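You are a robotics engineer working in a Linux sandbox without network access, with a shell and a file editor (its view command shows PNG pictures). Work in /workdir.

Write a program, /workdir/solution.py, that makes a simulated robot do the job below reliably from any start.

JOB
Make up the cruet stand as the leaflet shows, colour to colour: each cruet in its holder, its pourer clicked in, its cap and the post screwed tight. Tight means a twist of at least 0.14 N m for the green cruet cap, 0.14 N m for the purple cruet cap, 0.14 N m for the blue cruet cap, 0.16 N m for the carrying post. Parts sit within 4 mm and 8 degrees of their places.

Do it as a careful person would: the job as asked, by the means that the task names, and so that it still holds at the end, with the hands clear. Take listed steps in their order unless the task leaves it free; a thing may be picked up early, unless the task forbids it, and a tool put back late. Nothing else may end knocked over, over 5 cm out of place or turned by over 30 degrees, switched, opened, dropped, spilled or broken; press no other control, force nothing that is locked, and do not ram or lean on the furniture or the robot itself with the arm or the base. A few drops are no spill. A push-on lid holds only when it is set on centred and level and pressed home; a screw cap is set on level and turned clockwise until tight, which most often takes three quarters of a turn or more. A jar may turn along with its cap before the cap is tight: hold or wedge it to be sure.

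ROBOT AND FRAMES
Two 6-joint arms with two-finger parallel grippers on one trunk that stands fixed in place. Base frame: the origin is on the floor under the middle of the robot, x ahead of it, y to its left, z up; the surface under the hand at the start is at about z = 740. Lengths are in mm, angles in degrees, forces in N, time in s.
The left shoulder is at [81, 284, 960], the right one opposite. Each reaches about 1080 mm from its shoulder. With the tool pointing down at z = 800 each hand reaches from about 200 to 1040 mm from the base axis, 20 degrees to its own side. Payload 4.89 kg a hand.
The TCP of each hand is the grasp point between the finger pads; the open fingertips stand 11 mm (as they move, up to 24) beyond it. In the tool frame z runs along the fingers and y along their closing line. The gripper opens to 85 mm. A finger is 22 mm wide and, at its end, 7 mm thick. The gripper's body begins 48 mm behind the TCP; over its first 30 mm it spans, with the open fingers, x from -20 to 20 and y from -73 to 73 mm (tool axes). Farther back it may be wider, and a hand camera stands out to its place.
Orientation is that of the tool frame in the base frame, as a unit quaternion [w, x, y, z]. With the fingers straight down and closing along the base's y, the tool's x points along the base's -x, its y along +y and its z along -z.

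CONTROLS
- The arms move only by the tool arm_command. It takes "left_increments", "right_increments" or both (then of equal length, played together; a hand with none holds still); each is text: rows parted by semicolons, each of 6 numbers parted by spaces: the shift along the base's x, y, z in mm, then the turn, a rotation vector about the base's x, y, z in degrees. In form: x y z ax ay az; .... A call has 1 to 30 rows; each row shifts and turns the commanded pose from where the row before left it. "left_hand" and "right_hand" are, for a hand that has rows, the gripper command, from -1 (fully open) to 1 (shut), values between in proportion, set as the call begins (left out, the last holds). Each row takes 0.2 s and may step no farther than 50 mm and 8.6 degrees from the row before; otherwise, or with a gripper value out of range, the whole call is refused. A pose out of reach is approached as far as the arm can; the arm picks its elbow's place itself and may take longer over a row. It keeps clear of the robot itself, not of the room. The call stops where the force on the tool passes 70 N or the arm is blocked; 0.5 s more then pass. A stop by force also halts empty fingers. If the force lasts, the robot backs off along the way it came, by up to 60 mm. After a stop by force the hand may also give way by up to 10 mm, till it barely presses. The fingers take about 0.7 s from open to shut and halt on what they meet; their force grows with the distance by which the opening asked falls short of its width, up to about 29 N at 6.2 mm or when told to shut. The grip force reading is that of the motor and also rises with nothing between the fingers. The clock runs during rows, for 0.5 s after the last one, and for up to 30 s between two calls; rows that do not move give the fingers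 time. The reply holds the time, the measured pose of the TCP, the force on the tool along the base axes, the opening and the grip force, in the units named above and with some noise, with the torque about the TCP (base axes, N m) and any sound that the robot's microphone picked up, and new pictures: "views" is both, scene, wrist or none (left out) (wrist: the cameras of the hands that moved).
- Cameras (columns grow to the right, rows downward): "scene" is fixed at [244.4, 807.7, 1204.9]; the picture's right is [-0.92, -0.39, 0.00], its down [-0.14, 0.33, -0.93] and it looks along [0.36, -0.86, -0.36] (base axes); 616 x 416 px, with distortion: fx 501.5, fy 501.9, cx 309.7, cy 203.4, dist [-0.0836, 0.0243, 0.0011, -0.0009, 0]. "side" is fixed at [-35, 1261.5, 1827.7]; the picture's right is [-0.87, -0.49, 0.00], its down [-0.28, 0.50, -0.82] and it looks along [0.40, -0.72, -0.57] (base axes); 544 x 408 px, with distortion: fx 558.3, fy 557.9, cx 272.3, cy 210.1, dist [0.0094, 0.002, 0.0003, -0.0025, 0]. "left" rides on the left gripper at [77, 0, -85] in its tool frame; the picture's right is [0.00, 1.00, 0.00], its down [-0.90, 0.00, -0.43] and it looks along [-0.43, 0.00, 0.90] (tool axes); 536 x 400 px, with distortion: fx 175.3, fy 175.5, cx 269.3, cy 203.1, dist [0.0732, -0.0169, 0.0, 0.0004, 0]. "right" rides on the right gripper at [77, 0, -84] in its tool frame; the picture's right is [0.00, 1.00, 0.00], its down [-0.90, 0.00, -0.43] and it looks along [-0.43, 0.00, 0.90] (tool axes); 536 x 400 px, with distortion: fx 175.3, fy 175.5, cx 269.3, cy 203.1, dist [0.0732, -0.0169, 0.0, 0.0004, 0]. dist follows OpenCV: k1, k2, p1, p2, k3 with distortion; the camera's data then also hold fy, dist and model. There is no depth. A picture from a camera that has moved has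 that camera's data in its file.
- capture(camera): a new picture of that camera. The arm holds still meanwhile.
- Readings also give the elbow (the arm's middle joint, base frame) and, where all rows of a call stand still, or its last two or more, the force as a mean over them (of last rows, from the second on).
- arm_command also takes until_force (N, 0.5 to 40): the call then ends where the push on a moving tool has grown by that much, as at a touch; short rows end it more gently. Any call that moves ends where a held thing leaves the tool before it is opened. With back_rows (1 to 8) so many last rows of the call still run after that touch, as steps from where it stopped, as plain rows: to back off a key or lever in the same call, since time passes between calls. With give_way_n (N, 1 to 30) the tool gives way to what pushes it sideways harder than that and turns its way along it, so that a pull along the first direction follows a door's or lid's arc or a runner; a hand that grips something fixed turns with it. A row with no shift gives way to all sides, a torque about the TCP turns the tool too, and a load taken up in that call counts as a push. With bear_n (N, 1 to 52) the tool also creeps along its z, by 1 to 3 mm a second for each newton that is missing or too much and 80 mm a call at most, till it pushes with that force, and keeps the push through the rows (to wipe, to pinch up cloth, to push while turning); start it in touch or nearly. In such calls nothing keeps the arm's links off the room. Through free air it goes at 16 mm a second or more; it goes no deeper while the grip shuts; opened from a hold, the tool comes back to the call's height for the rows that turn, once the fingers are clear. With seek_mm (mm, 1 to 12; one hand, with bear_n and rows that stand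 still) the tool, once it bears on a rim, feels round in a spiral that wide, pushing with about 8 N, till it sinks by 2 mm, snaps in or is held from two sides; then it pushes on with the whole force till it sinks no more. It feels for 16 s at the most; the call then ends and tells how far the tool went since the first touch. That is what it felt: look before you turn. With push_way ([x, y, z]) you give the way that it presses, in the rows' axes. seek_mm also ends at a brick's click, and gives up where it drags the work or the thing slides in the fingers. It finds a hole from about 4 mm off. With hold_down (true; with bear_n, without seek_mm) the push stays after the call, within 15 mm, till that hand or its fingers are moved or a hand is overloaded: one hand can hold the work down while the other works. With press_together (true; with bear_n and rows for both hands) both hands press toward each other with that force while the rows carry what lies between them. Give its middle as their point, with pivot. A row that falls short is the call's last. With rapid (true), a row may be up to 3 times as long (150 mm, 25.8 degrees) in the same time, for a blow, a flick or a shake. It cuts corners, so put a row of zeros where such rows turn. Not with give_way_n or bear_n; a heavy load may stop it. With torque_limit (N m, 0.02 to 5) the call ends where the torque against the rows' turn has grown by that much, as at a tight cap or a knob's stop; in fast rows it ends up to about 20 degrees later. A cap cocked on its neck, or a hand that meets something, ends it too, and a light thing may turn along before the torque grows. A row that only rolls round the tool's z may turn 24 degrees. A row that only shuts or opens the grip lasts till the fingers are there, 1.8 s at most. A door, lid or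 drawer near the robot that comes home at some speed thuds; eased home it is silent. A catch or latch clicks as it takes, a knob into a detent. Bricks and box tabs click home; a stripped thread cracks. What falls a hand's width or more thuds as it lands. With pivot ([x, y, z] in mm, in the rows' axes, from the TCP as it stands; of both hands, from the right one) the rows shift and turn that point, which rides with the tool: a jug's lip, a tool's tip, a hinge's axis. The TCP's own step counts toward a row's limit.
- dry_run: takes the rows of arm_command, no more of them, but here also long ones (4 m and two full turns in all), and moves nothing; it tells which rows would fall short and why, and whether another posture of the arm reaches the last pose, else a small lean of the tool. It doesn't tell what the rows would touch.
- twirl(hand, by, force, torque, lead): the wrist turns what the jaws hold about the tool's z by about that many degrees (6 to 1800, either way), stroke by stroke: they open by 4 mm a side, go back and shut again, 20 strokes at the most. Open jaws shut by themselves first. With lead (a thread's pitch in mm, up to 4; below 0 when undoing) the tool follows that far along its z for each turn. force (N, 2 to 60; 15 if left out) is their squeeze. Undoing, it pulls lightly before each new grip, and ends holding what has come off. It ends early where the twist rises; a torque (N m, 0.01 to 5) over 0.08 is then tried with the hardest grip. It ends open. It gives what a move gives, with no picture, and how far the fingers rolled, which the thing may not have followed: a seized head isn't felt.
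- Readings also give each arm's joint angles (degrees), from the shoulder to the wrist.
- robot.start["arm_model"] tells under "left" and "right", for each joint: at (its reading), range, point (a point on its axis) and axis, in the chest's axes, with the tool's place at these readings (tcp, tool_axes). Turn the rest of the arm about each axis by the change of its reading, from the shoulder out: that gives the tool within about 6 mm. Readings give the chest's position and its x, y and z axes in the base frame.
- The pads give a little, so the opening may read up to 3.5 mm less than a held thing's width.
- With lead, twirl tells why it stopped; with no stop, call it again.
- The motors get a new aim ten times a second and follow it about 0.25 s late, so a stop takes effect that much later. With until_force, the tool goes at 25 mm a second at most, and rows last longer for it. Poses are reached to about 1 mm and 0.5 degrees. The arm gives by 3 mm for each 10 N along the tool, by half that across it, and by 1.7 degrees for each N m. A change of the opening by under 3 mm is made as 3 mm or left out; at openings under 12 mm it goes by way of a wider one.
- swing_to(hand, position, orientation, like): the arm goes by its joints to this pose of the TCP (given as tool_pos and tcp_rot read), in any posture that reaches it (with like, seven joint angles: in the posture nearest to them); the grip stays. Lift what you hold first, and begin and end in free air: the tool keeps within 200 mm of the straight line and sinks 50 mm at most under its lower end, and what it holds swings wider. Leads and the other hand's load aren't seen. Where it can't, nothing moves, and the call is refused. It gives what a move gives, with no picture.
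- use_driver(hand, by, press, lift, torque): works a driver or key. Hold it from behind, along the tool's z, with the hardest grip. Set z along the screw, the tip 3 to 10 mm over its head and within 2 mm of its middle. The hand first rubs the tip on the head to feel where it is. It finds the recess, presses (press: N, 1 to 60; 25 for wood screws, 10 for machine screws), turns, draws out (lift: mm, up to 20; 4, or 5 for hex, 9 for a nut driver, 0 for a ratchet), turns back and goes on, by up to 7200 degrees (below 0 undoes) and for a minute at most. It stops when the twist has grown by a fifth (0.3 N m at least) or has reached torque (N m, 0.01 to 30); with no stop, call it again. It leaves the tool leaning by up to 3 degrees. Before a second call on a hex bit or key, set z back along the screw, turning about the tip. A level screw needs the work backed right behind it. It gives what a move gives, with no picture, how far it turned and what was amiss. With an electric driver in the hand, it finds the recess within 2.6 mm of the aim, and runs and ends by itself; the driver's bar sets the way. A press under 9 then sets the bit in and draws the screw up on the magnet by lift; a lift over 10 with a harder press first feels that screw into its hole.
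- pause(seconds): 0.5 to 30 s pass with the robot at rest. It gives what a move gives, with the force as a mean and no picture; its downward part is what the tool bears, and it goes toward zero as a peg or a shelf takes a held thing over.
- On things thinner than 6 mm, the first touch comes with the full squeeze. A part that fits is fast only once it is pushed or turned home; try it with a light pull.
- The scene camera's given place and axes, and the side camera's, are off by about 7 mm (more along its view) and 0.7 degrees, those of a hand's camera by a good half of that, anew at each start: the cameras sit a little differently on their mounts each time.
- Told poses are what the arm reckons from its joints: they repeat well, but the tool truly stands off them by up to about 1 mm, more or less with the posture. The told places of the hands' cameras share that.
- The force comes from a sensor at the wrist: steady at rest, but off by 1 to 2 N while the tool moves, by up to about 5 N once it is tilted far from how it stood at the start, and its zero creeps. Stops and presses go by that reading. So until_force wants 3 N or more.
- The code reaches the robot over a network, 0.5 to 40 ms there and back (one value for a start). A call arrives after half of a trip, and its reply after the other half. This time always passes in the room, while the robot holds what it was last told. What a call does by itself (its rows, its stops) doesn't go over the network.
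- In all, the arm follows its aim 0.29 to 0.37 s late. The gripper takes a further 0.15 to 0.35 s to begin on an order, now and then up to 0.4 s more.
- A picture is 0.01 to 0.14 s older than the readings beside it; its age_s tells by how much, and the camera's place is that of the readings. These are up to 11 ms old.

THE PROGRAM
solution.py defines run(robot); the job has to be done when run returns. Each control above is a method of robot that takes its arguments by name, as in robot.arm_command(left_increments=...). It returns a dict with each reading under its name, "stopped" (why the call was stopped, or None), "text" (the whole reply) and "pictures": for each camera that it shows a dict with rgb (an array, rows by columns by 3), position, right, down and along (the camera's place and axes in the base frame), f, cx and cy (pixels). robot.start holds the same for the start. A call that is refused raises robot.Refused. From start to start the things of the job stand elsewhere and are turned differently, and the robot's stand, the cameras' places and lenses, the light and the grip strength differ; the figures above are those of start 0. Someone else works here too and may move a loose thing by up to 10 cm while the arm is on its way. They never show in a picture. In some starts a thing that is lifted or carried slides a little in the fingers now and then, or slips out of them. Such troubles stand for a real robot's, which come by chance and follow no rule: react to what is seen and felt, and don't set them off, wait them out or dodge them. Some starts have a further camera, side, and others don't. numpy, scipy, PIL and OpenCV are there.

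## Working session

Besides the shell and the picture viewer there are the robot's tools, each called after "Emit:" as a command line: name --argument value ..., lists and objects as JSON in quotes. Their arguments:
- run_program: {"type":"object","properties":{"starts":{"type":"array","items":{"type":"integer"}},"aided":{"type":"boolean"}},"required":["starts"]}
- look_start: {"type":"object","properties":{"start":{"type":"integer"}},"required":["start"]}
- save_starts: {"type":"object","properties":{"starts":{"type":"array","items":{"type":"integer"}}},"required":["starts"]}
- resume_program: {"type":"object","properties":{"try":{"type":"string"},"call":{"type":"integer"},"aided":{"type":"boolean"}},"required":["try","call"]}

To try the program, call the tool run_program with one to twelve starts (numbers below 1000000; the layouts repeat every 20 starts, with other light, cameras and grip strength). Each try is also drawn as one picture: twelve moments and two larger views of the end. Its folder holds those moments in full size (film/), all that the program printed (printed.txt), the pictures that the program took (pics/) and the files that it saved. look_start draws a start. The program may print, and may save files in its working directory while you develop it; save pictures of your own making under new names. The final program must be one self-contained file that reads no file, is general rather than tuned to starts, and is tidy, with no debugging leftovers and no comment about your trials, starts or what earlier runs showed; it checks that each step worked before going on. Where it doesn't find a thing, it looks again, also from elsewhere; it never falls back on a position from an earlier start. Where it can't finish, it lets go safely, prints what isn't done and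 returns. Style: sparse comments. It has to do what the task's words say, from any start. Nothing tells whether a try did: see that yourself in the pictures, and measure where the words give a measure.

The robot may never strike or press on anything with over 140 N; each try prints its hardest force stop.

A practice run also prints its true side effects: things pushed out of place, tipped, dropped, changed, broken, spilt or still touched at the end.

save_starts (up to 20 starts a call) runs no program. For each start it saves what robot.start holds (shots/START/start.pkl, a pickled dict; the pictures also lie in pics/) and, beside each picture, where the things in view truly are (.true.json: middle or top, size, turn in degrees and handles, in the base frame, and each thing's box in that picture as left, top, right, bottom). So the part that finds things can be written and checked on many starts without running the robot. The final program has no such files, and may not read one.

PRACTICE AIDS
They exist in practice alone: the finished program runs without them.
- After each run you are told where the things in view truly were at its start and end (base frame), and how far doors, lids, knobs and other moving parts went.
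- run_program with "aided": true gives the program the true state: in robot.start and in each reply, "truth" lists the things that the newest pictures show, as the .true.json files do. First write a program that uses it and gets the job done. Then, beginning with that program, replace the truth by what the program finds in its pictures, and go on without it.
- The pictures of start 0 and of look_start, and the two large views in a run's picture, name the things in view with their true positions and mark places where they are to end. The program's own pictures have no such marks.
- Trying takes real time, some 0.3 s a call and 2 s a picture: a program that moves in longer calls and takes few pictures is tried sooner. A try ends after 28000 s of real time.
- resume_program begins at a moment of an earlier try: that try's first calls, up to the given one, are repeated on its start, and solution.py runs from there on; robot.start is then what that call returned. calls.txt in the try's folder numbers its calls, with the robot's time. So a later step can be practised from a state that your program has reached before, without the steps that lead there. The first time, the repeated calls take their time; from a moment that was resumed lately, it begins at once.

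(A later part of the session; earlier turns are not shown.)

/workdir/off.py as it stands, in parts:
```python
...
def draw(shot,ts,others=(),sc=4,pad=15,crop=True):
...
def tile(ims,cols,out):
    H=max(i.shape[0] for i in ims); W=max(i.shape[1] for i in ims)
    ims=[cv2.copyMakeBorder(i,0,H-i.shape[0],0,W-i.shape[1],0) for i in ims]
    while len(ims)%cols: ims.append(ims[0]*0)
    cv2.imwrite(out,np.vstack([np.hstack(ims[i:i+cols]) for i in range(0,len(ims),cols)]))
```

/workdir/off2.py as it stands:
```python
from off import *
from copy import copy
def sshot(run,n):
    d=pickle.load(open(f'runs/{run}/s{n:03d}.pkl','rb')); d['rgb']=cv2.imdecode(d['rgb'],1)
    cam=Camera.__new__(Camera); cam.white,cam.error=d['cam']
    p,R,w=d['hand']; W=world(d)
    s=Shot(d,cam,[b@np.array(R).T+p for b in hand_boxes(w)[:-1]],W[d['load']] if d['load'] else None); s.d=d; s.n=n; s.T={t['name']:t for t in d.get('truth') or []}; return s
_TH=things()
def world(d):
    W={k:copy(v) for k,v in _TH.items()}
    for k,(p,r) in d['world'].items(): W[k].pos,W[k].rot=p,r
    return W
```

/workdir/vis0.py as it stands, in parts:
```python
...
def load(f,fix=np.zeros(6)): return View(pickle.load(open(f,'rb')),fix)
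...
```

Emit:
run_program --starts '[81,64,66,69,73,63]' --aided true

```text
start 81: the program ran to its end; ended at 936 s after 408 calls; force stops 0; side effects: none; picture: runs/011_start81/film.png
truly, at the start (base frame, mm): cruet stand middle [619.0, -10.0, 758.0], turned -90.0 degrees; light soy cruet middle [606.0, 230.0, 800.0], turned -108.0 degrees; dark soy cruet middle [636.0, 325.0, 800.0], turned -108.0 degrees; vinegar cruet middle [701.0, 200.0, 800.0], turned -108.0 degrees; green pourer middle [605.0, -197.0, 758.0], turned 90.0 degrees; green cruet cap middle [700.0, -265.0, 764.0], turned 90.0 degrees; purple pourer middle [605.0, -265.0, 758.0], turned 90.0 degrees; purple cruet cap middle [700.0, -333.0, 764.0], turned 90.0 degrees; blue pourer middle [563.0, -286.0, 755.0], turned -70.0 degrees; blue cruet cap middle [700.0, -197.0, 764.0], turned 90.0 degrees; carrying post middle [738.0, 298.0, 839.0], turned 72.0 degrees; orange tray middle [655.0, -265.0, 747.0], turned -90.0 degrees; cream tray middle [669.0, 263.0, 752.0], turned -108.0 degrees
truly, at the end (base frame, mm): cruet stand middle [619.0, -10.0, 758.0], turned -90.0 degrees; light soy cruet middle [590.0, 40.0, 812.0], turned -62.0 degrees; dark soy cruet middle [590.0, -61.0, 812.0], turned -122.0 degrees; vinegar cruet middle [677.0, -10.0, 812.0], turned -92.0 degrees; green pourer middle [590.0, 40.0, 875.0], turned 100.0 degrees; green cruet cap middle [590.0, 40.0, 874.0], turned 117.0 degrees; purple pourer middle [590.0, -61.0, 875.0], turned 57.0 degrees; purple cruet cap middle [590.0, -61.0, 874.0], turned 87.0 degrees; blue pourer middle [677.0, -10.0, 875.0], turned 72.0 degrees; blue cruet cap middle [677.0, -10.0, 874.0], turned 88.0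 degrees; carrying post middle [619.0, -10.0, 851.0], turned 79.0 degrees; orange tray middle [655.0, -265.0, 747.0], turned -90.0 degrees; cream tray middle [669.0, 263.0, 752.0], turned -108.0 degrees
The cruet stand is made up.

start 64: the program ran to its end; ended at 957 s after 405 calls; force stops 0; side effects: none; picture: runs/011_start64/film.png
truly, at the start (base frame, mm): cruet stand middle [783.0, -14.0, 758.0], turned -101.0 degrees; light soy cruet middle [720.0, 186.0, 800.0], turned -91.0 degrees; dark soy cruet middle [723.0, 286.0, 800.0], turned -91.0 degrees; vinegar cruet middle [820.0, 184.0, 800.0], turned -91.0 degrees; green pourer middle [717.0, -189.0, 758.0], turned 88.0 degrees; green cruet cap middle [810.0, -260.0, 764.0], turned 88.0 degrees; purple pourer middle [715.0, -257.0, 758.0], turned 88.0 degrees; purple cruet cap middle [808.0, -328.0, 764.0], turned 88.0 degrees; blue pourer middle [501.0, -296.0, 751.0], turned 158.0 degrees; blue cruet cap middle [812.0, -192.0, 764.0], turned 88.0 degrees; carrying post middle [828.0, 288.0, 839.0], turned 89.0 degrees; orange tray middle [765.0, -259.0, 747.0], turned -92.0 degrees; cream tray middle [771.0, 235.0, 752.0], turned -91.0 degrees
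truly, at the end (base frame, mm): cruet stand middle [784.0, -14.0, 758.0], turned -101.0 degrees; light soy cruet middle [765.0, 41.0, 812.0], turned -73.0 degrees; dark soy cruet middle [746.0, -58.0, 812.0], turned -133.0 degrees; vinegar cruet middle [841.0, -24.0, 812.0], turned -103.0 degrees; green pourer middle [765.0, 41.0, 875.0], turned 86.0 degrees; green cruet cap middle [765.0, 41.0, 874.0], turned 56.0 degrees; purple pourer middle [746.0, -58.0, 875.0], turned 56.0 degrees; purple cruet cap middle [746.0, -58.0, 874.0], turned 85.0 degrees; blue pourer middle [841.0, -24.0, 875.0], turned 110.0 degrees; blue cruet cap middle [841.0, -24.0, 874.0], turned 86.0 degrees; carrying post middle [784.0, -14.0, 851.0], turned 97.0 degrees
The cruet stand is made up.

start 66: the program ran to its end; ended at 945 s after 389 calls; force stops 0; side effects: none; picture: runs/011_start66/film.png
truly, at the start (base frame, mm): cruet stand middle [651.0, 19.0, 758.0], turned -91.0 degrees; light soy cruet middle [551.0, 254.0, 800.0], turned -94.0 degrees; dark soy cruet middle [559.0, 354.0, 800.0], turned -94.0 degrees; vinegar cruet middle [651.0, 246.0, 800.0], turned -94.0 degrees; green pourer middle [574.0, -153.0, 758.0], turned 93.0 degrees; green cruet cap middle [672.0, -217.0, 764.0], turned 93.0 degrees; purple pourer middle [577.0, -221.0, 758.0], turned 93.0 degrees; purple cruet cap middle [676.0, -285.0, 764.0], turned 93.0 degrees; blue pourer middle [548.0, -304.0, 755.0], turned 52.0 degrees; blue cruet cap middle [669.0, -149.0, 764.0], turned 93.0 degrees; carrying post middle [664.0, 350.0, 839.0], turned 86.0 degrees; cream tray middle [605.0, 300.0, 752.0], turned -94.0 degrees; orange tray middle [627.0, -219.0, 747.0], turned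 -87.0 degrees; leaflet middle [872.0, 75.0, 873.0], turned -90.0 degrees
truly, at the end (base frame, mm): cruet stand middle [651.0, 19.0, 758.0], turned -91.0 degrees; light soy cruet middle [623.0, 70.0, 812.0], turned -64.0 degrees; dark soy cruet middle [621.0, -31.0, 812.0], turned -124.0 degrees; vinegar cruet middle [709.0, 17.0, 812.0], turned -94.0 degrees; green pourer middle [623.0, 70.0, 875.0], turned 121.0 degrees; green cruet cap middle [623.0, 70.0, 874.0], turned 91.0 degrees; purple pourer middle [621.0, -31.0, 875.0], turned 62.0 degrees; purple cruet cap middle [621.0, -31.0, 874.0], turned 90.0 degrees; blue pourer middle [709.0, 17.0, 875.0], turned 76.0 degrees; blue cruet cap middle [709.0, 17.0, 874.0], turned 90.0 degrees; carrying post middle [651.0, 19.0, 851.0], turned 89.0 degrees; cream tray middle [605.0, 300.0, 752.0], turned -94.0 degrees; orange tray middle [627.0, -219.0, 747.0], turned -87.0 degrees
The cruet stand is made up.

start 69: the program ran to its end; ended at 968 s after 425 calls; force stops 0; side effects: none; picture: runs/011_start69/film.png
truly, at the start (base frame, mm): cruet stand middle [642.0, -115.0, 758.0], turned -4.0 degrees; light soy cruet middle [672.0, 77.0, 800.0], turned -90.0 degrees; dark soy cruet middle [672.0, 177.0, 800.0], turned -90.0 degrees; vinegar cruet middle [772.0, 77.0, 800.0], turned -90.0 degrees; green pourer middle [655.0, -297.0, 758.0], turned 90.0 degrees; green cruet cap middle [750.0, -365.0, 764.0], turned 90.0 degrees; purple pourer middle [655.0, -365.0, 758.0], turned 90.0 degrees; purple cruet cap middle [750.0, -433.0, 764.0], turned 90.0 degrees; blue pourer middle [619.0, -447.0, 755.0], turned 126.0 degrees; blue cruet cap middle [750.0, -297.0, 764.0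], turned 90.0 degrees; carrying post middle [777.0, 182.0, 839.0], turned 90.0 degrees; orange tray middle [705.0, -365.0, 747.0], turned -90.0 degrees; cream tray middle [722.0, 127.0, 752.0], turned -90.0 degrees
truly, at the end (base frame, mm): cruet stand middle [643.0, -115.0, 758.0], turned -4.0 degrees; light soy cruet middle [590.0, -140.0, 812.0], turned -67.0 degrees; dark soy cruet middle [691.0, -147.0, 812.0], turned -127.0 degrees; vinegar cruet middle [647.0, -57.0, 812.0], turned -97.0 degrees; green pourer middle [590.0, -140.0, 875.0], turned 118.0 degrees; green cruet cap middle [590.0, -140.0, 874.0], turned 88.0 degrees; purple pourer middle [691.0, -147.0, 875.0], turned 60.0 degrees; purple cruet cap middle [691.0, -147.0, 874.0], turned 88.0 degrees; blue pourer middle [647.0, -57.0, 875.0], turned 75.0 degrees; blue cruet cap middle [647.0, -57.0, 874.0], turned 87.0 degrees; carrying post middle [643.0, -115.0, 851.0], turned 95.0 degrees; orange tray middle [705.0, -365.0, 747.0], turned -90.0 degrees
The cruet stand is made up.

start 73: the program ran to its end; ended at 908 s after 551 calls; force stops 0; side effects: cruet cap light is still touched; picture: runs/011_start73/film.png
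truly, at the start (base frame, mm): cruet stand middle [741.0, -54.0, 758.0], turned -88.0 degrees; light soy cruet middle [711.0, 146.0, 800.0], turned -97.0 degrees; dark soy cruet middle [723.0, 245.0, 800.0], turned -97.0 degrees; vinegar cruet middle [810.0, 134.0, 800.0], turned -97.0 degrees; green pourer middle [705.0, -247.0, 758.0], turned 90.0 degrees; green cruet cap middle [800.0, -315.0, 764.0], turned 90.0 degrees; purple pourer middle [705.0, -315.0, 758.0], turned 90.0 degrees; purple cruet cap middle [800.0, -383.0, 764.0], turned 90.0 degrees; blue pourer middle [627.0, -320.0, 751.0], turned 155.0 degrees; blue cruet cap middle [800.0, -247.0, 764.0], turned 90.0 degrees; carrying post middle [828.0, 238.0, 839.0], turned 83.0 degrees; orange tray middle [755.0, -315.0, 747.0], turned -90.0 degrees
truly, at the end (base frame, mm): cruet stand middle [741.0, -54.0, 758.0], turned -88.0 degrees; light soy cruet middle [710.0, -5.0, 812.0], turned -58.0 degrees; dark soy cruet middle [714.0, -105.0, 812.0], turned -118.0 degrees; vinegar cruet middle [799.0, -52.0, 812.0], turned -91.0 degrees; green pourer middle [710.0, -5.0, 875.0], turned 120.0 degrees; green cruet cap middle [531.0, -151.0, 763.0], turned 81.0 degrees; purple pourer middle [714.0, -105.0, 875.0], turned 35.0 degrees; purple cruet cap middle [800.0, -383.0, 764.0], turned 90.0 degrees; blue pourer middle [799.0, -52.0, 875.0], turned 14.0 degrees; blue cruet cap middle [799.0, -52.0, 874.0], turned 88.0 degrees; carrying post middle [828.0, 238.0, 839.0], turned 83.0 degrees; orange tray middle [755.0, -315.0, 747.0], turned -90.0 degrees; cream tray middle [767.0, 190.0, 752.0], turned -97.0 degrees
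the blue cruet does not go in
the green cruet does not go in
the green cap met no seat
the green cap met no table
the green cap met no table
the green cap met no table
the green cap met no table
the green cap met no table
the green cap met no table
the green cap met no table
Giving up: the green cap met no table
the green cap met no table
Not done: post, green cap, purple cap

start 63: the program ran to its end; ended at 974 s after 426 calls; force stops 0; side effects: none; picture: runs/011_start63/film.png
truly, at the start (base frame, mm): cruet stand middle [602.0, -11.0, 758.0], turned -99.0 degrees; light soy cruet middle [557.0, 188.0, 800.0], turned -87.0 degrees; dark soy cruet middle [553.0, 288.0, 800.0], turned -87.0 degrees; vinegar cruet middle [657.0, 193.0, 800.0], turned -87.0 degrees; green pourer middle [559.0, -188.0, 758.0], turned 87.0 degrees; green cruet cap middle [650.0, -261.0, 764.0], turned 87.0 degrees; purple pourer middle [555.0, -256.0, 758.0], turned 87.0 degrees; purple cruet cap middle [646.0, -329.0, 764.0], turned 87.0 degrees; blue pourer middle [541.0, -349.0, 755.0], turned -30.0 degrees; blue cruet cap middle [654.0, -194.0, 764.0], turned 87.0 degrees; carrying post middle [657.0, 298.0, 839.0], turned 93.0 degrees; orange tray middle [605.0, -259.0, 747.0], turned -93.0 degrees; cream tray middle [605.0, 240.0, 752.0], turned -87.0 degrees; leaflet middle [841.0, -6.0, 873.0], turned -89.0 degrees
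truly, at the end (base frame, mm): cruet stand middle [602.0, -11.0, 758.0], turned -99.0 degrees; light soy cruet middle [581.0, 43.0, 812.0], turned -72.0 degrees; dark soy cruet middle [566.0, -56.0, 812.0], turned -132.0 degrees; vinegar cruet middle [659.0, -20.0, 812.0], turned -102.0 degrees; green pourer middle [581.0, 43.0, 875.0], turned 114.0 degrees; green cruet cap middle [581.0, 43.0, 874.0], turned 84.0 degrees; purple pourer middle [566.0, -56.0, 875.0], turned 62.0 degrees; purple cruet cap middle [566.0, -56.0, 874.0], turned 84.0 degrees; blue pourer middle [659.0, -20.0, 875.0], turned 98.0 degrees; blue cruet cap middle [659.0, -20.0, 874.0], turned 85.0 degrees; carrying post middle [602.0, -11.0, 851.0], turned 102.0 degrees; orange tray middle [605.0, -259.0, 747.0], turned -93.0 degrees; cream tray middle [605.0, 240.0, 752.0], turned -87.0 degrees
The cruet stand is made up.
```

```bash
cd /workdir; cut -c1-175 runs/011_start73/log.txt | grep -E "MOUNT|took|held|aim|feel|TROUBLE|TRUTH|heard|stopped|twirl|twist|clicked" | head -130
```

```text
  82.8 MOUNT blue cruet call 40
 100.8   feel False at [809.8 133.2 821.1] from goal [ 0.9 -0.7  0.3] F [ 0.1 -0.4  0.7]
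 102.7   took blue cruet left yaw -7 tilt 0 w 44.8 load [ 1.  -0.2 78.8] call 52
 107.2       fit-held blue cruet [17] q 0.73 moved [ 1.2 -0.  -3.9] rot [ 0. -1. -0.] err [-2.9 -0.8  2.3] tilt 1/0
 107.2   aim [800.9 -52.1 828.9] yaw 2 tilt -1 load err [-2.9 -0.8  2.3] tilt 1/0 base err [-0.6 -0.2 -2.1] tilt 0/0
 110.4   feel True at [801.2 -52.6 849. ] from goal [ 0.8 -0.8 32.1] F [-1.3 -0.2 -2.5]
 112.7       fit-held blue cruet [18] q 0.79 moved [-0.4 -0.   1.1] rot [-0.   0.3 -0. ] err [-2.2 -0.1  0.8] tilt 0/1
 112.7   aim [800.9 -52.1 828.9] yaw 2 tilt -1 load err [-2.6 -0.1  1.9] tilt 0/1 base err [-0.6 -0.2 -2.1] tilt 0/0
 115.3   feel True at [802.9 -52.5 851.6] from goal [ 0.5 -0.4 34.7] F [-0.6  0.  -2.3]
 118.8   feel True at [801.8 -50.1 849.6] from goal [ 0.5  0.  32.7] F [-1.6 -1.9 -1.8]
 122.4   feel True at [800.7 -50.7 848.5] from goal [ 1.5  0.  31.6] F [ 0.7 -1.3 -2.2]
 127.2   feel True at [798.4 -51.6 833.5] from goal [-0.4  1.1 16.6] F [ 0.3 -0.3 -2.1]
 132.3   feel True at [799.7 -53.4 833.4] from goal [-0.3  1.1 16.5] F [ 0.4  0.2 -1.8]
 136.3   feel True at [801.4 -53.8 848.6] from goal [-0.4  0.1 31.7] F [-0.4  0.9 -2.5]
 139.4       fit-held blue cruet [19] q 0.74 moved [ 0.6 -0.  -0.1] rot [-0.   0.1  0. ] err [-3.2 -1.2  2. ] tilt 0/1
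 139.4   aim [800.9 -52.1 828.9] yaw 2 tilt -1 load err [-2.7 -1.2  1.9] tilt 0/1 base err [-0.6 -0.2 -2.1] tilt 0/0
 142.0   feel True at [805.9 -52.4 853.5] from goal [ 1.3 -0.4 36.6] F [ 0.2  0.1 -2.6]
 145.3   feel True at [803.5 -49.3 851.8] from goal [ 0.2 -0.2 34.9] F [-0.7  0.  -2.6]
 148.7   feel True at [801.3 -47.7 853.7] from goal [ 0.9  0.3 36.8] F [ 0.  -0.1 -1.4]
 152.4   feel True at [798.  -49.3 848.9] from goal [ 0.7  0.  32. ] F [ 0.  -0.9 -2.2]
 155.9   feel True at [797.  -51.8 848.6] from goal [-0.1  0.7 31.7] F [ 0.4 -0.1 -2.5]
 159.7   feel True at [797.3 -54.3 848. ] from goal [-1.3  0.7 31.1] F [ 1.1  0.8 -2.7]
 163.1   feel True at [800.7 -57.1 853.5] from goal [-0.2 -1.1 36.6] F [ 0.3  0.1 -1.8]
 166.4   feel True at [804.2 -55.3 853.4] from goal [ 0.8 -0.1 36.5] F [-0.1 -0.2 -1.7]
 167.4 TROUBLE the blue cruet does not go in call 105
 177.7   feel True at [531.5 150.  817.5] from goal [-1.3 -0.3 12.5] F [ 0.3 -0.3 -2.7]
 193.8   feel False at [529.8 149.5 817.3] from goal [ 0.4 -0.4  0.1] F [0.4 0.1 0.3]
 195.7   took blue cruet left yaw 2 tilt 0 w 45.1 load [ 0.9 -0.2 78.9] call 123
 202.2       fit-held blue cruet [24] q 0.76 moved [ 0.8 -0.  -2.5] rot [ 0.  -0.8  0. ] err [-2.6 -0.3  0.6] tilt 1/0
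 202.2   aim [800.  -52.2 830.4] yaw 2 tilt -1 load err [-2.6 -0.3  0.6] tilt 1/0 base err [-0.6 -0.2 -2.1] tilt 0/0
 205.3   feel True at [800.2 -52.8 849.1] from goal [ 2.  -1.7 30.7] F [ 0.1 -0.2 -3.1]
 207.6       fit-held blue cruet [25] q 0.76 moved [-0.  -0.  -0.7] rot [-0.  0.  0.] err [-2.2 -0.4  1.2] tilt 0/1
 207.6   aim [800.  -52.2 830.4] yaw 2 tilt -1 load err [-2.2 -0.4  0.5] tilt 0/1 base err [-0.6 -0.2 -2.1] tilt 0/0
 210.3   feel True at [802.7 -52.3 852.1] from goal [ 1.2  0.1 33.7] F [-1.8 -0.3 -1.9]
 214.0   feel True at [800.6 -50.5 849.1] from goal [ 0.1 -0.8 30.7] F [-1.   0.  -2.6]
 218.0   feel True at [799.3 -51.  847.4] from goal [ 0.7 -0.8 29. ] F [ 0.2 -1.  -3.7]
 223.1   feel True at [798.5 -52.4 833.9] from goal [ 1.3  0.7 15.5] F [ 0.4 -0.3 -2.6]
 230.3 MOUNT purple cruet call 149
 243.2   feel False at [721.8 245.2 820.2] from goal [-0.3 -0.   0. ] F [0.4 0.  0.2]
 245.3   took purple cruet left yaw -7 tilt 0 w 45.1 load [ 0.3  0.1 78.3] call 160
 252.2       fit-held purple cruet [32] q 0.72 moved [ 0.5  0.  -1.4] rot [-0.  -0.1 -0. ] err [-1.5  0.5 -0.8] tilt 0/0
 252.2   aim [ 712.9 -105.8  832.2] yaw -28 tilt -0 load err [-1.   0.3 -2.3] tilt 0/0 base err [-0.8 -0.5 -2.1] tilt 0/0
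 256.5   feel True at [ 713.2 -105.3  832.5] from goal [ 0.7 -0.8 12.3] F [ 0.   0.1 -1.5]
 264.3 MOUNT green cruet call 172
 276.2   feel False at [711.  146.1 820.6] from goal [0.8 0.2 0.1] F [0.5 0.  0.2]
 278.3   took green cruet left yaw -7 tilt 0 w 44.8 load [ 0.5 -0.1 77.5] call 183
 282.4       fit-held green cruet [39] q 0.67 moved [ 1.5 -0.   0.8] rot [-0.  -0.5  0. ] err [-1.6 -1.4  1.6] tilt 0/0
 282.4   aim [710.   -4.4 831.4] yaw 32 tilt -0 load err [-0.3 -0.7  2.3] tilt 0/0 base err [-0.7  0.  -2.1] tilt 0/0
 286.4   feel True at [711.   -4.2 836.2] from goal [ 1.1  0.5 16.8] F [ 0.3 -0.6 -2.5]
 289.9       fit-held green cruet [40] q 0.67 moved [1.4 0.  1.6] rot [-0.  -0.4  0. ] err [-1.1 -1.1  1.6] tilt 0/0
 289.9   aim [711.3  -3.5 833. ] yaw 32 tilt -0 load err [-1.1 -1.1  1.6] tilt 0/0 base err [-0.7  0.  -2.1] tilt 0/0
 293.1   feel True at [712.1  -3.8 843.3] from goal [-2.1 -0.4 22.3] F [-1.5 -1.7 -3.8]
 296.9   feel True at [712.3  -2.  853.1] from goal [ 2.   0.1 32.1] F [-1.7 -0.9 -2.5]
 300.5   feel True at [711.4  -1.9 851.4] from goal [ 1.9  0.3 30.4] F [ 0.4 -0.7 -2.3]
 304.2   feel True at [709.   -3.6 850.8] from goal [-0.3  1.3 29.8] F [ 0.6 -1.1 -2.5]
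 307.9   feel True at [710.2  -4.8 849.5] from goal [-0.4  1.8 28.5] F [ 0.8  0.4 -2.9]
 311.7   feel True at [712.5  -4.9 850.4] from goal [-0.1  0.6 29.4] F [ 0.1  0.  -2.8]
 315.0       fit-held green cruet [41] q 0.67 moved [ 0.6  0.  -1.5] rot [-0.  -0.1 -0. ] err [-2.3 -2.1  2.3] tilt 0/0
 315.0   aim [711.3  -3.5 833. ] yaw 32 tilt -0 load err [-1.7 -1.7  0.8] tilt 0/0 base err [-0.7  0.  -2.1] tilt 0/0
 317.8   feel True at [715.   -4.7 854.1] from goal [-1.8 -1.7 33.1] F [-1.4 -0.6 -2. ]
 321.1   feel True at [714.7   0.2 856.5] from goal [ 1.3  0.9 35.5] F [ 0.3 -0.4 -2.1]
 324.7   feel True at [711.7  -0.1 853.6] from goal [ 0.6 -0.5 32.6] F [ 0.6 -2.  -2.3]
 328.2   feel True at [708.1   0.5 856. ] from goal [-0.8  2.  35. ] F [ 0.4  0.3 -2.1]
 332.0   feel True at [707.7  -3.8 851.8] from goal [ 0.9  0.3 30.8] F [ 1.6  0.2 -2.3]
 335.7   feel True at [707.6  -6.7 854.1] from goal [-2.   0.4 33.1] F [ 0.8  0.4 -2.4]
 339.3   feel True at [710.8  -6.2 851.6] from goal [-0.5  2.2 30.6] F [-0.7  1.  -2.5]
 342.9   feel True at [715.   -8.  856.3] from goal [ 1.4 -2.9 35.3] F [-0.1  0.3 -1.9]
 344.0 TROUBLE the green cruet does not go in call 237
 353.0   feel True at [532.4 150.5 820.5] from goal [ 0.4 -0.7 11.4] F [ 0.1  0.  -2.2]
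 369.5   feel False at [531.3 150.4 816.5] from goal [0.4 0.1 0.2] F [0.2 0.  0.1]
 371.4   took green cruet left yaw 32 tilt 0 w 44.8 load [ 0.1  0.2 78.3] call 255
 376.5       fit-held green cruet [46] q 0.68 moved [ 0.8 -0.  -1.7] rot [-0.  -0.4  0. ] err [-1.5 -0.6 -0. ] tilt 0/0
 376.5   aim [709.9  -4.8 832.3] yaw 32 tilt -0 load err [-0.8 -0.2 -1.7] tilt 0/0 base err [-0.7  0.  -2.1] tilt 0/0
 380.7   feel True at [709.   -4.9 832.6] from goal [-1.4  0.8 12.3] F [-0.2 -0.2 -1.8]
 388.5 MOUNT green pourer call 267
 416.0   feel False at [ 704.2 -245.8  777.1] from goal [-0.2  1.4 -0.2] F [ 0.4  0.  -0.2]
 417.5   took green pourer right yaw 0 tilt 0 w 22.9 load [ 0.1  0.  33.7] call 282
 427.8       fit-held green pourer [55] q 0.75 moved [-0.1 -0.  -0. ] rot [-0.  -0.2 -0. ] err [-0.7 -0.7 -0.1] tilt 0/0
 427.8   aim [709.   -5.1 892.7] yaw 30 tilt -0 load err [-0.8 -0.7 -0.1] tilt 0/0 base err [-1.1 -0.1 -1.6] tilt 0/0
 431.2   feel True at [709.3  -4.2 894.5] from goal [ 1.3  3.  13.8] F [-0.7  0.3  1.2]
 438.3   feel True at [708.8  -4.4 903.7] from goal [-0.4 -0.2  9.2] F [-0.6  0.4  1. ]
 442.4     heard: snap
 444.0   clicked at 21 N
 450.0 MOUNT purple pourer call 306
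 465.7   feel False at [ 704.5 -315.3  777. ] from goal [ 0.4  0.  -0.9] F [0.5 0.1 0.2]
 468.0   took purple pourer right yaw 0 tilt 0 w 22.9 load [ 1.   0.1 32.9] call 318
 473.3       fit-held purple pourer [62] q 0.75 moved [0.  0.  0.3] rot [-0.  -0.4  0. ] err [-1.3  0.7 -0.3] tilt 0/0
 473.3   aim [ 713.3 -106.2  891.8] yaw -30 tilt -0 load err [-1.3  0.7 -0. ] tilt 0/0 base err [-1.4 -0.7 -1.6] tilt 0/0
 476.4   feel True at [ 713.7 -106.2  894.3] from goal [ 1.4 -0.4 14.5] F [0.1 1.3 1.3]
 483.1   feel True at [ 713.5 -106.   903.4] from goal [ 0.6 -0.4  8.2] F [0.2 0.  1.1]
 487.2     heard: snap
 488.8   clicked at 22 N
 494.8 MOUNT blue pourer call 338
 511.1   feel False at [ 621.5 -322.   766.6] from goal [ 0.   0.5 -0.5] F [-0.1 -0.1 -0.5]
 513.0   took blue pourer right yaw 20 tilt 0 w 25.2 load [  5.9 -10.2  15.2] call 350
 523.5   feel True at [ 532.2 -147.1  766.9] from goal [-1.4  1.1 10.4] F [-0.2  0.2 -0.2]
 543.5   feel False at [ 529.9 -164.7  765.8] from goal [-0.9 -0.7 -0.2] F [ 2.2  0.3 -0.3]
 545.4   took blue pourer right yaw 88 tilt 40 w 22.9 load [-10.   -0.   29.3] call 368
 546.8       fit-held blue pourer [73] q 0.94 moved [-0.3 -0.   0.4] rot [0.  0.2 0. ] err [ 0.3 -0.3 -1. ] tilt 89/90
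 555.0   feel True at [ 530.4 -135.3  767. ] from goal [-0.1 -1.3 10.6] F [-1.8 -0.3  0.8]
 572.0   feel False at [ 529.6 -150.2  774.1] from goal [ 0.2 -0.  -0. ] F [ 0.4 -0.2 -0.9]
 574.0   took blue pourer right yaw 0 tilt 0 w 22.9 load [ 0.3  0.  33.9] call 388
 580.0       fit-held blue pourer [78] q 0.96 moved [0.  0.  0.9] rot [0.  0.4 0. ] err [-0.8  0.  -0.7] tilt 0/0
 580.0   aim [797.6 -51.4 892.9] yaw 0 tilt -0 load err [-0.8  0.   0.2] tilt 0/0 base err [-0.7  0.6 -1.6] tilt 0/0
 583.2   feel True at [797.7 -51.4 895.4] from goal [ 0.   0.4 14.5] F [-1.  -0.3  0.5]
 589.7   feel True at [797.8 -51.4 903.5] from goal [0.4 0.1 8.3] F [-0.6  0.   0.5]
 593.8     heard: snap
 595.4   clicked at 20 N
 601.0 MOUNT blue cap call 408
 616.3   feel False at [ 799.  -246.8  782. ] from goal [-0.4  0.  -0.3] F [ 0.1  0.2 -0.2]
 618.2   took blue cap right yaw 0 tilt 0 w 34.0 load [-0.4 -0.1 40.2] call 420
 623.2       fit-held blue cap [85] q 0.61 moved [ 0.4  0.  -0.8] rot [0.  0.2 0. ] err [-0.8 -0.6 -1.1] tilt 0/0
 623.2   aim [797.1 -51.4 897.9] yaw 0 tilt -0 load err [-0.4 -0.6 -1.9] tilt 0/0 base err [-0.5 -0.5 -2.6] tilt 0/0
 628.2   feel True at [797.  -51.7 898.3] from goal [-0.2 -0.1 12.4] F [ 0.  -0.1 -0.1]
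 658.3   twirl [798.2 -52.5 895.1] yaw -0 ['fingers rolled: 360.0']
 697.9     stopped: the twist at the wrist rose to the torque asked for
 697.9   twirl [798.6 -52.8 893.7] yaw -1 ['fingers rolled: 312.0']
 707.5   twist 0.34 [798.8 -52.2 893.9]
 713.5 MOUNT green cap call 441
 729.3   feel False at [ 799.3 -315.9  782.4] from goal [-0.3 -0.5  0.7] F [-0.5 -0.3  0. ]
 731.2   took green cap right yaw 0 tilt 0 w 34.0 load [-0.5  0.  39.9] call 453
 737.8       fit-held green cap [92] q 0.57 moved [-0.5  0.  10.3] rot [ 0.  -6.7  0. ] err [  0.    0.2 -12.2] tilt 6/0
 740.2       fit-held green cap [93] q 0.41 moved [-0.4  0.   1.6] rot [ 0.  -1.4  0. ] err [ -0.6   0.2 -14.7] tilt 1/7
 740.2   aim [710.5  -3.8 907.8] yaw 0 tilt -7 load err [ -0.8   0.2 -13.1] tilt 0/7 base err [-2.   0.2 -2.6] tilt 0/0
 744.5   feel True at [710.5  -4.3 917.3] from goal [ 0.6 -1.8 21.5] F [-0.2  0.1  0.9]
 747.2       fit-held green cap [94] q 0.39 moved [-0.3 -0.   0. ] rot [ 0.  -0.9  0. ] err [ -0.9   0.2 -13. ] tilt 1/6
 747.2   aim [710.5  -3.8 907.8] yaw 0 tilt -7 load err [ -1.2   0.2 -12.9] tilt 0/6 base err [-2.   0.2 -2.6] tilt 0/0
 752.9   feel True at [712.3  -3.5 898.8] from goal [-0.6  0.5  3. ] F [-0.6 -0.3  0.9]
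 760.3   feel True at [711.8  -2.2 899. ] from goal [ 0.6 -0.4  3.2] F [-0.2 -1.5  0.6]
 766.4   feel True at [709.6  -1.2 916.7] from goal [ 0.2  1.2 20.9] F [-0.3  0.   1.8]
```

```bash
cd /workdir && cut -c1-175 runs/011_start81/log.txt | sed -n '/MOUNT blue pourer/,$p' | grep -v "^.......      fit [a-z]* \(cap\|tray\)" | head -100
```

```text
 291.2 MOUNT blue pourer call 183
 301.5     search blue pourer [51, 52] q 0.87 alt 0.59 err [-0.1 -0.6  0.8] tilt 89/90 cpu 0.2
 301.5     search purple cap [51, 52] q 0.00 alt 0.00 err [ 0.5 -0.5 -0.2] tilt 0/0 cpu 0.0
 304.0       fit blue pourer [53] q 0.83 moved [ 0.1 -0.   0. ] rot [0. 0. 0.] err [ 0.  -0.6  0.8] tilt 89/90
 306.5   feel False at [ 571.6 -286.   771.5] from goal [ 0.5 -0.7 -0.3] F [ 0.3 -0.3  0.3]
 306.5       fit blue pourer [54] q 0.79 moved [ 0.2 -0.4  0. ] rot [0. 0. 0.] err [ 0.1 -0.9  0.8] tilt 89/90
 306.5       fit blue pourer [51, 52, 54] q 0.82 moved [ 0.4 -0.1 -0.3] rot [0. 0. 0.] err [ 0.3 -0.7  0.5] tilt 89/90
 307.9   took blue pourer right yaw 6 tilt 0 w 24.0 load [-5.7  3.8 16.2] call 195
 316.4   feel True at [ 412.9 -143.3  767.7] from goal [ 0.7 -0.1  9. ] F [0.1 0.3 0. ]
 326.5     search blue pourer [55, 56] q 0.84 alt 0.64 err [ 0.3 -0.7  0.5] tilt 90/90 cpu 0.2
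 331.8       fit blue pourer [57] q 0.84 moved [ 0.4 -2.   0. ] rot [0. 0. 0.] err [ 0.7 -2.7  0.5] tilt 90/90
 334.7   feel False at [ 412.4 -163.2  766.3] from goal [ 1.3  0.8 -0.2] F [ 1.2 -1.4  0.9]
 334.7       fit blue pourer [58] q 0.69 moved [ 0.3 -2.   0. ] rot [0. 0. 0.] err [ 0.6 -2.7  0.5] tilt 90/90
 334.7       fit blue pourer [55, 56, 58] q 0.80 moved [ 0.4 -0.1 -0.7] rot [0. 0. 0.] err [ 0.7 -0.8 -0.2] tilt 90/90
 336.8   took blue pourer right yaw 89 tilt 40 w 22.8 load [-9.1 -0.  27.9] call 213
 338.2       fit-held blue pourer [59] q 0.72 moved [-0.2  0.  -0.3] rot [ 0.  -0.1 -0. ] err [-0.3 -1.1 -0.4] tilt 90/90
 346.4   feel True at [ 410.8 -134.   765.8] from goal [0.8 0.4 9.8] F [0.5 2.6 0.2]
 358.1     search blue pourer [60, 61] q 0.88 alt 0.76 err [ 0.4 -0.4 -0. ] tilt 0/0 cpu 0.3
 360.9       fit blue pourer [62] q 0.84 moved [ 0.3 -0.1  0. ] rot [0. 0. 0.] err [ 0.8 -0.5 -0. ] tilt 0/0
 363.3   feel False at [ 412.3 -149.6  774.3] from goal [ 0.8 -0.2 -0.2] F [ 0.4 -0.3 -0.2]
 363.3       fit blue pourer [63] q 0.88 moved [-0.2 -0.1  0. ] rot [0. 0. 0.] err [ 0.3 -0.5 -0. ] tilt 0/0
 363.3       fit blue pourer [60, 61, 63] q 0.88 moved [-0.2 -0.   0.2] rot [0. 0. 0.] err [ 0.2 -0.4  0.2] tilt 0/0
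 364.8   took blue pourer right yaw 0 tilt 0 w 22.8 load [ 1.1 -0.  33.7] call 233
 371.2       fit-held blue pourer [64] q 0.95 moved [-0.  0. -0.] rot [ 0.  -0.4  0. ] err [0.3 0.1 1.1] tilt 0/1
 371.2       fit stand [64] q 0.53 moved [-0.5 -0.7  0. ] rot [ 0.   0.  -0.1] err [ 0.4 -1.1 -0.9] tilt 0/0
 371.2   aim [678.  -10.8 893.8] yaw 0 tilt 0 load err [0.3 0.1 1.1] tilt 0/1 base err [ 0.1  0.1 -0.4] tilt 0/0
 374.4   feel True at [678.3 -10.9 895.7] from goal [ 0.6 -0.4 13.9] F [-0.1  0.3  0.8]
 380.9   feel True at [677.4 -11.2 903.1] from goal [-0.  -0.3  7.3] F [-0.3 -0.2  0.9]
 387.1     heard: snap
 389.0   clicked at 32 N
 394.6       fit stand [65, 66] q 0.52 moved [-0.5 -1.7  0. ] rot [ 0.   0.  -0.6] err [ 0.4 -2.  -0.9] tilt 0/0
 394.6       fit blue pourer [65, 66] q 0.88 moved [ 0.6 -0.4  1.7] rot [0. 0. 0.] err [ 0.8 -0.2  0.3] tilt 0/0
 394.6 MOUNT blue cap call 255
 404.0     search blue cap [67, 68] q 0.66 alt 0.31 err [ 0.9 -0.3 -0.8] tilt 0/0 cpu 0.2
 409.2   feel False at [ 701.6 -197.2  783.3] from goal [0.7 0.1 0.1] F [0.2 0.4 0.2]
 410.7   took blue cap right yaw 0 tilt 0 w 34.0 load [ 0.5 -0.  40.3] call 267
 415.4       fit-held blue cap [71] q 0.60 moved [ 0.3  0.  -0.9] rot [-0.  1.  0.] err [ 1.1 -0.2  0. ] tilt 1/0
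 415.4       fit stand [71] q 0.51 moved [ 0.  -0.6  0. ] rot [0.  0.  0.9] err [ 0.4 -2.6 -0.9] tilt 0/0
 415.4   aim [678.3 -11.2 899.1] yaw 0 tilt -0 load err [ 1.4 -0.2 -0.8] tilt 0/0 base err [ 0.8 -0.2 -1.4] tilt 0/0
 420.2   feel True at [678.4 -10.8 899.4] from goal [ 0.9  0.4 12.3] F [0.  0.8 0.7]
 450.5   twirl [677.1 -10.  897. ] yaw -0 ['fingers rolled: 360.0']
 488.5     stopped: the twist at the wrist rose to the torque asked for
 488.5   twirl [677.7  -9.1 895. ] yaw -1 ['fingers rolled: 311.0']
 496.3   twist 0.21 [677.3 -10.  895.2]
 502.2       fit stand [72, 73] q 0.47 moved [-0.1  1.4  0. ] rot [0.  0.  0.4] err [ 0.2 -0.7 -0.9] tilt 0/0
 502.2 MOUNT green cap call 286
 512.2     search green cap [74, 75] q 0.66 alt 0.31 err [ 0.9 -0.5 -1.2] tilt 0/0 cpu 0.2
 518.1   feel False at [ 701.2 -265.5  784.1] from goal [0.3 0.  1.3] F [0.6 0.  0.3]
 520.2   took green cap right yaw -30 tilt 0 w 34.0 load [ 0.2 -0.2 41.4] call 298
 527.0       fit-held green cap [78] q 0.61 moved [-0.   0.   0.1] rot [ 0. -0.  0.] err [ 1.7 -0.1 -0.7] tilt 0/0
 527.0       fit stand [78] q 0.71 moved [ 0.8 -0.8  0. ] rot [ 0.   0.  -0.5] err [ 1.1 -1.5 -0.9] tilt 0/0
 527.0   aim [589.8  39.2 900.2] yaw 0 tilt -0 load err [ 1.7 -0.1 -0.6] tilt 0/0 base err [-0.4  0.1 -1.4] tilt 0/0
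 532.0   feel True at [590.1  39.1 900.6] from goal [ 0.5 -0.2 12.4] F [1.  0.1 0.9]
 562.4   twirl [589.6  39.6 897.4] yaw 0 ['fingers rolled: 360.0']
 601.3     stopped: the twist at the wrist rose to the torque asked for
 601.3   twirl [590.2  39.6 894.3] yaw -1 ['fingers rolled: 317.0']
 610.0   twist 0.23 [589.9  39.4 894.5]
 616.0       fit stand [79, 80] q 0.66 moved [ 0.8 -0.6  0. ] rot [ 0.   0.  -0.5] err [ 1.  -1.3 -0.9] tilt 0/0
 616.0 MOUNT purple cap call 318
 626.8     search purple cap [81, 82] q 0.84 alt 0.38 err [ 0.9 -0.6 -0.9] tilt 0/0 cpu 0.3
 631.9   feel False at [ 700.6 -333.5  783.3] from goal [-0.3  0.1  0.2] F [ 0.4  0.1 -0.5]
 634.0   took purple cap right yaw 0 tilt 0 w 34.0 load [-0.1 -0.1 40.2] call 330
 640.0       fit-held purple cap [85] q 0.60 moved [ 0.3  0.  -0.5] rot [0.  0.7 0. ] err [ 0.2 -0.4 -0.2] tilt 0/0
 640.0       fit stand [85] q 0.50 moved [0.2 1.2 0. ] rot [0.  0.  0.9] err [ 1.2 -0.1 -0.9] tilt 0/0
 640.0   aim [591.1 -61.1 899. ] yaw 0 tilt -0 load err [ 0.5 -0.4 -0.7] tilt 0/0 base err [ 0.2 -1.2 -1.4] tilt 0/0
 644.9   feel True at [590.8 -60.8 899.2] from goal [-0.7  0.  12.2] F [0.8 0.2 0.7]
 675.3   twirl [590.  -60.6 896.9] yaw 0 ['fingers rolled: 360.0']
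 713.6     stopped: the twist at the wrist rose to the torque asked for
 713.6   twirl [589.1 -60.4 894.5] yaw -0 ['fingers rolled: 312.0']
 722.5   twist 0.26 [589.5 -60.7 894.6]
 728.5       fit stand [86, 87] q 0.52 moved [-0.2  0.7  0. ] rot [0.  0.  0.6] err [ 0.8 -0.6 -0.9] tilt 0/0
 728.5 MOUNT post call 350
 743.0     search post [88, 89] q 0.85 alt 0.30 err [-0.  -0.6 -0.4] tilt 0/0 cpu 0.2
 745.5       fit post [90] q 0.81 moved [ 0.  -0.2  0. ] rot [0. 0. 0.] err [ 0.  -0.8 -0.4] tilt 0/0
 748.3   feel False at [738.5 296.9 926.4] from goal [ 0.5 -0.5  0.3] F [ 0.5  0.4 -0.4]
 748.3       fit post [91] q 0.67 moved [ 1.1 -0.2  0. ] rot [0. 0. 0.] err [ 1.1 -0.7 -0.4] tilt 0/0
 748.3       fit post [88, 89, 91] q 0.81 moved [-0.2 -0.1  0.8] rot [0. 0. 0.] err [-0.2 -0.7  0.3] tilt 0/0
 749.8   took post left yaw 0 tilt 0 w 31.3 load [  1.4   0.4 181.7] call 364
 758.7     search stand [92, 93] q 0.38 alt 0.00 err [ 1.5 -1.1 -0.9] tilt 0/0 cpu 0.2
 764.6     search stand [94, 95] q 0.73 alt 0.00 err [ 1.  -1.1 -0.9] tilt 0/0 cpu 0.1
 771.4       fit-held post [96] q 0.60 moved [-0.2  0.  -0. ] rot [-0.   0.5  0. ] err [-0.6 -0.4  0.1] tilt 0/0
 771.4       fit stand [96] q 0.35 moved [ 1.8 -0.3  0. ] rot [0. 0. 1.] err [ 2.8 -1.4 -0.9] tilt 0/0
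 777.5     search stand [97, 98] q 0.38 alt 0.00 err [ 1.1 -0.9 -0.9] tilt 0/0 cpu 0.2
 783.4     search stand [99, 100] q 0.72 alt 0.00 err [ 0.9 -1.1 -0.9] tilt 0/0 cpu 0.1
 790.2       fit-held post [101] q 0.60 moved [ 0.  -0.   0.6] rot [-0.  -0.4 -0. ] err [ 0.2 -0.3  2.1] tilt 0/0
 790.2       fit stand [101] q 0.35 moved [ 2.  -0.3  0. ] rot [0. 0. 1.] err [ 2.9 -1.4 -0.9] tilt 0/0
 790.2   aim [621.3 -11.5 942.1] yaw 0 tilt -0 load err [ 0.2 -0.3  2.7] tilt 0/0 base err [ 0.9 -1.1 -0.9] tilt 0/0
 793.8   feel True at [620.  -10.4 945.6] from goal [-0.2  0.2 15.5] F [-4.1  2.6 -1.9]
 817.8   twirl [618.9 -10.5 942.1] yaw -180 ['fingers rolled: 360.0']
 847.8   twirl [619.1 -10.2 941.3] yaw -180 ['fingers rolled: 360.0']
 878.1   twirl [618.9 -10.3 940.5] yaw -180 ['fingers rolled: 360.0']
 916.8     stopped: the twist at the wrist rose to the torque asked for
 916.8   twirl [618.4 -10.7 939.6] yaw -115 ['fingers rolled: 305.0']
 921.7   twist 0.30 [618.8 -10.6 939.7]
 930.8       fit stand [102, 103] q 0.44 moved [1.  0.5 0. ] rot [ 0.   0.  -0.6] err [ 1.9 -0.7 -0.9] tilt 0/0
 930.8       fit post [102, 103] q 0.78 moved [-0.8 -0.   0.8] rot [0. 0. 0.] err [ 0.1 -1.1 -0.6] tilt 0/0
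 936.0 END cpu 19
```

```bash
cd /workdir && cat > t12.py <<'E'
from off2 import *
ims=[]
for run,n in (('011_start73',91),('011_start73',92),('011_start73',85),('011_start81',78),('011_start73',17),('011_start73',39),('011_start73',55),('011_start81',96)):
    s=sshot(run,n); W=world(s.d); name=s.d['load'] or 'green cap'; t=W[name]; s.load=[]
    im=draw(s,[t],[],sc=3,crop=False); im=im[400*3-290*3:400*3-130*3,215*3:322*3]; ims.append(im)
tile(ims,4,'v/a.png')
E
OMP_NUM_THREADS=1 python t12.py
cat > trk.py <<'E'
import pickle,sys,glob,numpy as np
np.set_printoptions(precision=1,suppress=True,linewidth=180)
def calls(run):
    f=open(f'runs/{run}/calls.pkl','rb'); o=[]
    while True:
        try: o.append(pickle.load(f))
        except EOFError: return o
if __name__=='__main__':
  for n,k,a,r,aims in calls(sys.argv[1]):
    if not int(sys.argv[2])<=n<=int(sys.argv[3]): continue
    s='left' if 'left_increments' in a or a.get('hand')=='left' else 'right'
    rows=np.array([[float(x) for x in row.split()] for row in a[s+'_increments'].split(';')]) if k=='arm_command' else np.zeros((1,6))
    print(n,'%.1f'%r['time_s'],k[:5],s[0],len(rows),rows.sum(0),'err',np.array(r[s+'_tool_pos'])-aims[s][0],'pos',np.array(r[s+'_tool_pos']),'F',np.array(r[s+'_force']),'w',r[s+'_gripper_width'],a.get('until_force',''),'STOP' if r['stopped'] else '')
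E
python trk.py 011_start73 44 85
```

```text
44 92.4 arm_c l 5 [15. 50.  0.  0. 20.  0.] err [ 0.4 -0.1  0.9] pos [807.5 132.9 912.1] F [ 0.4 -0.2  0. ] w 69.2  
45 93.6 arm_c l 3 [  0.   0. -10.   0.   0.   0.] err [ 0.3 -0.2  0.6] pos [807.4 132.8 901.8] F [ 0.6 -0.1  0.2] w 69.2 8 
47 95.7 arm_c l 2 [ 1.7  0.8  0.   0.   0.  -6.8] err [ 1.1 -0.7  0.8] pos [810.  133.2 902. ] F [ 0.2  0.1 -0.2] w 65.1  
48 96.7 arm_c l 2 [ 0.   0.  -5.4  0.   0.   0. ] err [0.2 0.1 1. ] pos [809.1 134.  896.8] F [0.3 0.  0.2] w 65.1 8 
50 100.8 arm_c l 17 [  0.   0. -75.   0.   0.   0.] err [ 0.9 -0.7  0.3] pos [809.8 133.2 821.1] F [ 0.1 -0.4  0.7] w 65.1 4 
52 102.7 arm_c l 1 [0. 0. 0. 0. 0. 0.] err [ 1.  -0.7  0.4] pos [809.9 133.2 821.2] F [-0.6 -0.6  0.6] w 44.8  
53 104.0 arm_c l 3 [ 0.   0.  30.1  0.   0.   0. ] err [ 0.8 -0.6  0.4] pos [809.7 133.3 851.2] F [ 0.3 -0.1 -3. ] w 44.8  
54 107.2 arm_c l 13 [  -9.6 -186.    13.9    0.     0.     8.6] err [-0.  -0.3  0. ] pos [799.3 -52.5 864.8] F [ 0.2  0.2 -2.9] w 44.8  
56 108.5 arm_c l 3 [ 1.5  0.  -5.  -0.   1.   0. ] err [ 0.4 -0.4  0. ] pos [801.3 -52.5 859.8] F [ 0.2  0.  -2.6] w 44.8  
57 110.4 arm_c l 16 [ -0.5   0.4 -42.9   0.    0.    0. ] err [ 0.8 -0.8 32.1] pos [801.2 -52.6 849. ] F [-1.3 -0.2 -2.5] w 44.8 5 STOP
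58 111.6 arm_c l 3 [ 0.   0.  10.8 -0.   0.   0. ] err [ 0.5  0.1 -0.5] pos [801.7 -52.5 859.3] F [ 0.2  0.1 -3.1] w 44.8  
59 112.7 arm_c l 2 [-0.3  0.5  1.1  0.  -0.1  0. ] err [ 0.   0.3 -0.6] pos [800.9 -51.8 860.3] F [-0.1  0.3 -3.4] w 44.8  
61 114.0 arm_c l 3 [ 2.2  0.  -5.   0.   0.   0. ] err [ 0.6 -0.1 -1.1] pos [803.7 -52.2 854.8] F [ 0.2 -0.3 -3.2] w 44.8  
62 115.3 arm_c l 15 [ -0.6   0.1 -39.    0.    0.    0. ] err [ 0.5 -0.4 34.7] pos [802.9 -52.5 851.6] F [-0.6  0.  -2.3] w 44.8 5 STOP
63 116.3 arm_c l 2 [ 0.   0.   4.3 -0.   0.   0. ] err [ 0.9  0.7 -0.6] pos [803.8 -51.8 855.3] F [ 0.4  0.  -3. ] w 44.8  
64 117.3 arm_c l 2 [-0.9  2.3  0.  -0.   0.   0. ] err [ 0.6 -0.1 -0.4] pos [802.6 -50.3 855.5] F [-0.2 -0.2 -3.4] w 44.8  
65 118.8 arm_c l 15 [ -0.6   0.1 -39.    0.    0.    0. ] err [ 0.5  0.  32.7] pos [801.8 -50.1 849.6] F [-1.6 -1.9 -1.8] w 44.8 5 STOP
66 119.9 arm_c l 2 [0.  0.  6.3 0.2 0.  0. ] err [0.1 0.5 0.2] pos [801.9 -49.6 856.1] F [-0.1  0.  -3.3] w 44.8  
67 120.9 arm_c l 2 [-2.  -0.1  0.   0.  -0.2  0. ] err [ 0.5  0.5 -0.4] pos [800.3 -49.7 855.5] F [ 0.2 -0.1 -3.2] w 44.8  
68 122.4 arm_c l 15 [ -0.5  -0.5 -39.    0.    0.    0. ] err [ 1.5  0.  31.6] pos [800.7 -50.7 848.5] F [ 0.7 -1.3 -2.2] w 44.8 5 STOP
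69 123.5 arm_c l 2 [0.  0.  7.4 0.1 0.  0. ] err [0.1 1.2 0.3] pos [800.8 -49.5 856.2] F [ 0.4 -0.4 -3. ] w 44.8  
70 124.5 arm_c l 2 [-2.  -1.4  0.  -0.   0.1  0. ] err [-0.2  0.5  0.5] pos [798.5 -51.6 856.4] F [ 0.5 -0.3 -3.4] w 44.8  
71 127.2 arm_c l 15 [  0.2  -0.5 -39.    0.    0.    0. ] err [-0.4  1.1 16.6] pos [798.4 -51.6 833.5] F [ 0.3 -0.3 -2.1] w 44.8 5 STOP
72 128.6 arm_c l 4 [ 0.   0.  22.4 -0.1 -0.   0. ] err [ 0.2  0.3 -0.6] pos [798.6 -51.3 855.3] F [ 0.1 -0.6 -3.2] w 44.8  
73 129.7 arm_c l 2 [ 1.4 -2.4  0.  -0.   0.2 -0.2] err [-0.3  0.4 -0.3] pos [799.5 -53.6 855.6] F [ 0.1  0.  -3. ] w 44.8  
74 132.3 arm_c l 15 [  0.3  -0.4 -39.    0.    0.    0. ] err [-0.3  1.1 16.5] pos [799.7 -53.4 833.4] F [ 0.4  0.2 -1.8] w 44.8 5 STOP
75 133.8 arm_c l 4 [ 0.   0.  22.5 -0.2 -0.   0. ] err [0.4 0.1 0.2] pos [800.1 -53.3 856.1] F [-0.2 -0.2 -3.2] w 44.8  
76 134.8 arm_c l 2 [ 2.2 -0.6  0.  -0.   0.2 -0.2] err [ 0.1 -0.2  0.1] pos [802.1 -54.2 856. ] F [ 0.4 -0.4 -3.1] w 44.8  
77 136.3 arm_c l 15 [ -0.2   0.2 -39.    0.    0.    0. ] err [-0.4  0.1 31.7] pos [801.4 -53.8 848.6] F [-0.4  0.9 -2.5] w 44.8 5 STOP
78 137.3 arm_c l 2 [0.  0.  7.3 0.1 0.  0. ] err [ 0.4 -0.3  0.1] pos [801.8 -54.1 856. ] F [ 0.3 -0.2 -3. ] w 44.8  
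79 138.4 arm_c l 2 [0.  0.  5.1 0.  0.  0. ] err [ 0.4 -0.4  0.4] pos [801.8 -54.2 861.4] F [ 0.2 -0.4 -3.2] w 44.8  
80 139.4 arm_c l 2 [-0.6  1.7  0.   0.  -0.3  0.2] err [ 0.9 -0.8  0.3] pos [801.8 -52.9 861.3] F [ 0.3 -0.7 -2.9] w 44.8  
82 140.7 arm_c l 3 [ 4.4  0.  -5.   0.   0.   0. ] err [ 0.6 -0.2  0. ] pos [805.9 -52.3 856. ] F [ 0.  -0.3 -2.9] w 44.8  
83 142.0 arm_c l 15 [ -0.6   0.2 -39.1   0.    0.    0. ] err [ 1.3 -0.4 36.6] pos [805.9 -52.4 853.5] F [ 0.2  0.1 -2.6] w 44.8 5 STOP
84 143.0 arm_c l 2 [ 0.   0.   2.5 -0.2 -0.   0. ] err [ 0.   0.1 -0.4] pos [805.9 -52.3 855.6] F [ 0.5  0.  -2.9] w 44.8  
85 144.1 arm_c l 2 [-1.9  3.4  0.  -0.   0.2  0.3] err [ 0.6  0.1 -0.7] pos [804.6 -48.9 855.3] F [ 0.2 -0.4 -3. ] w 44.8  
```

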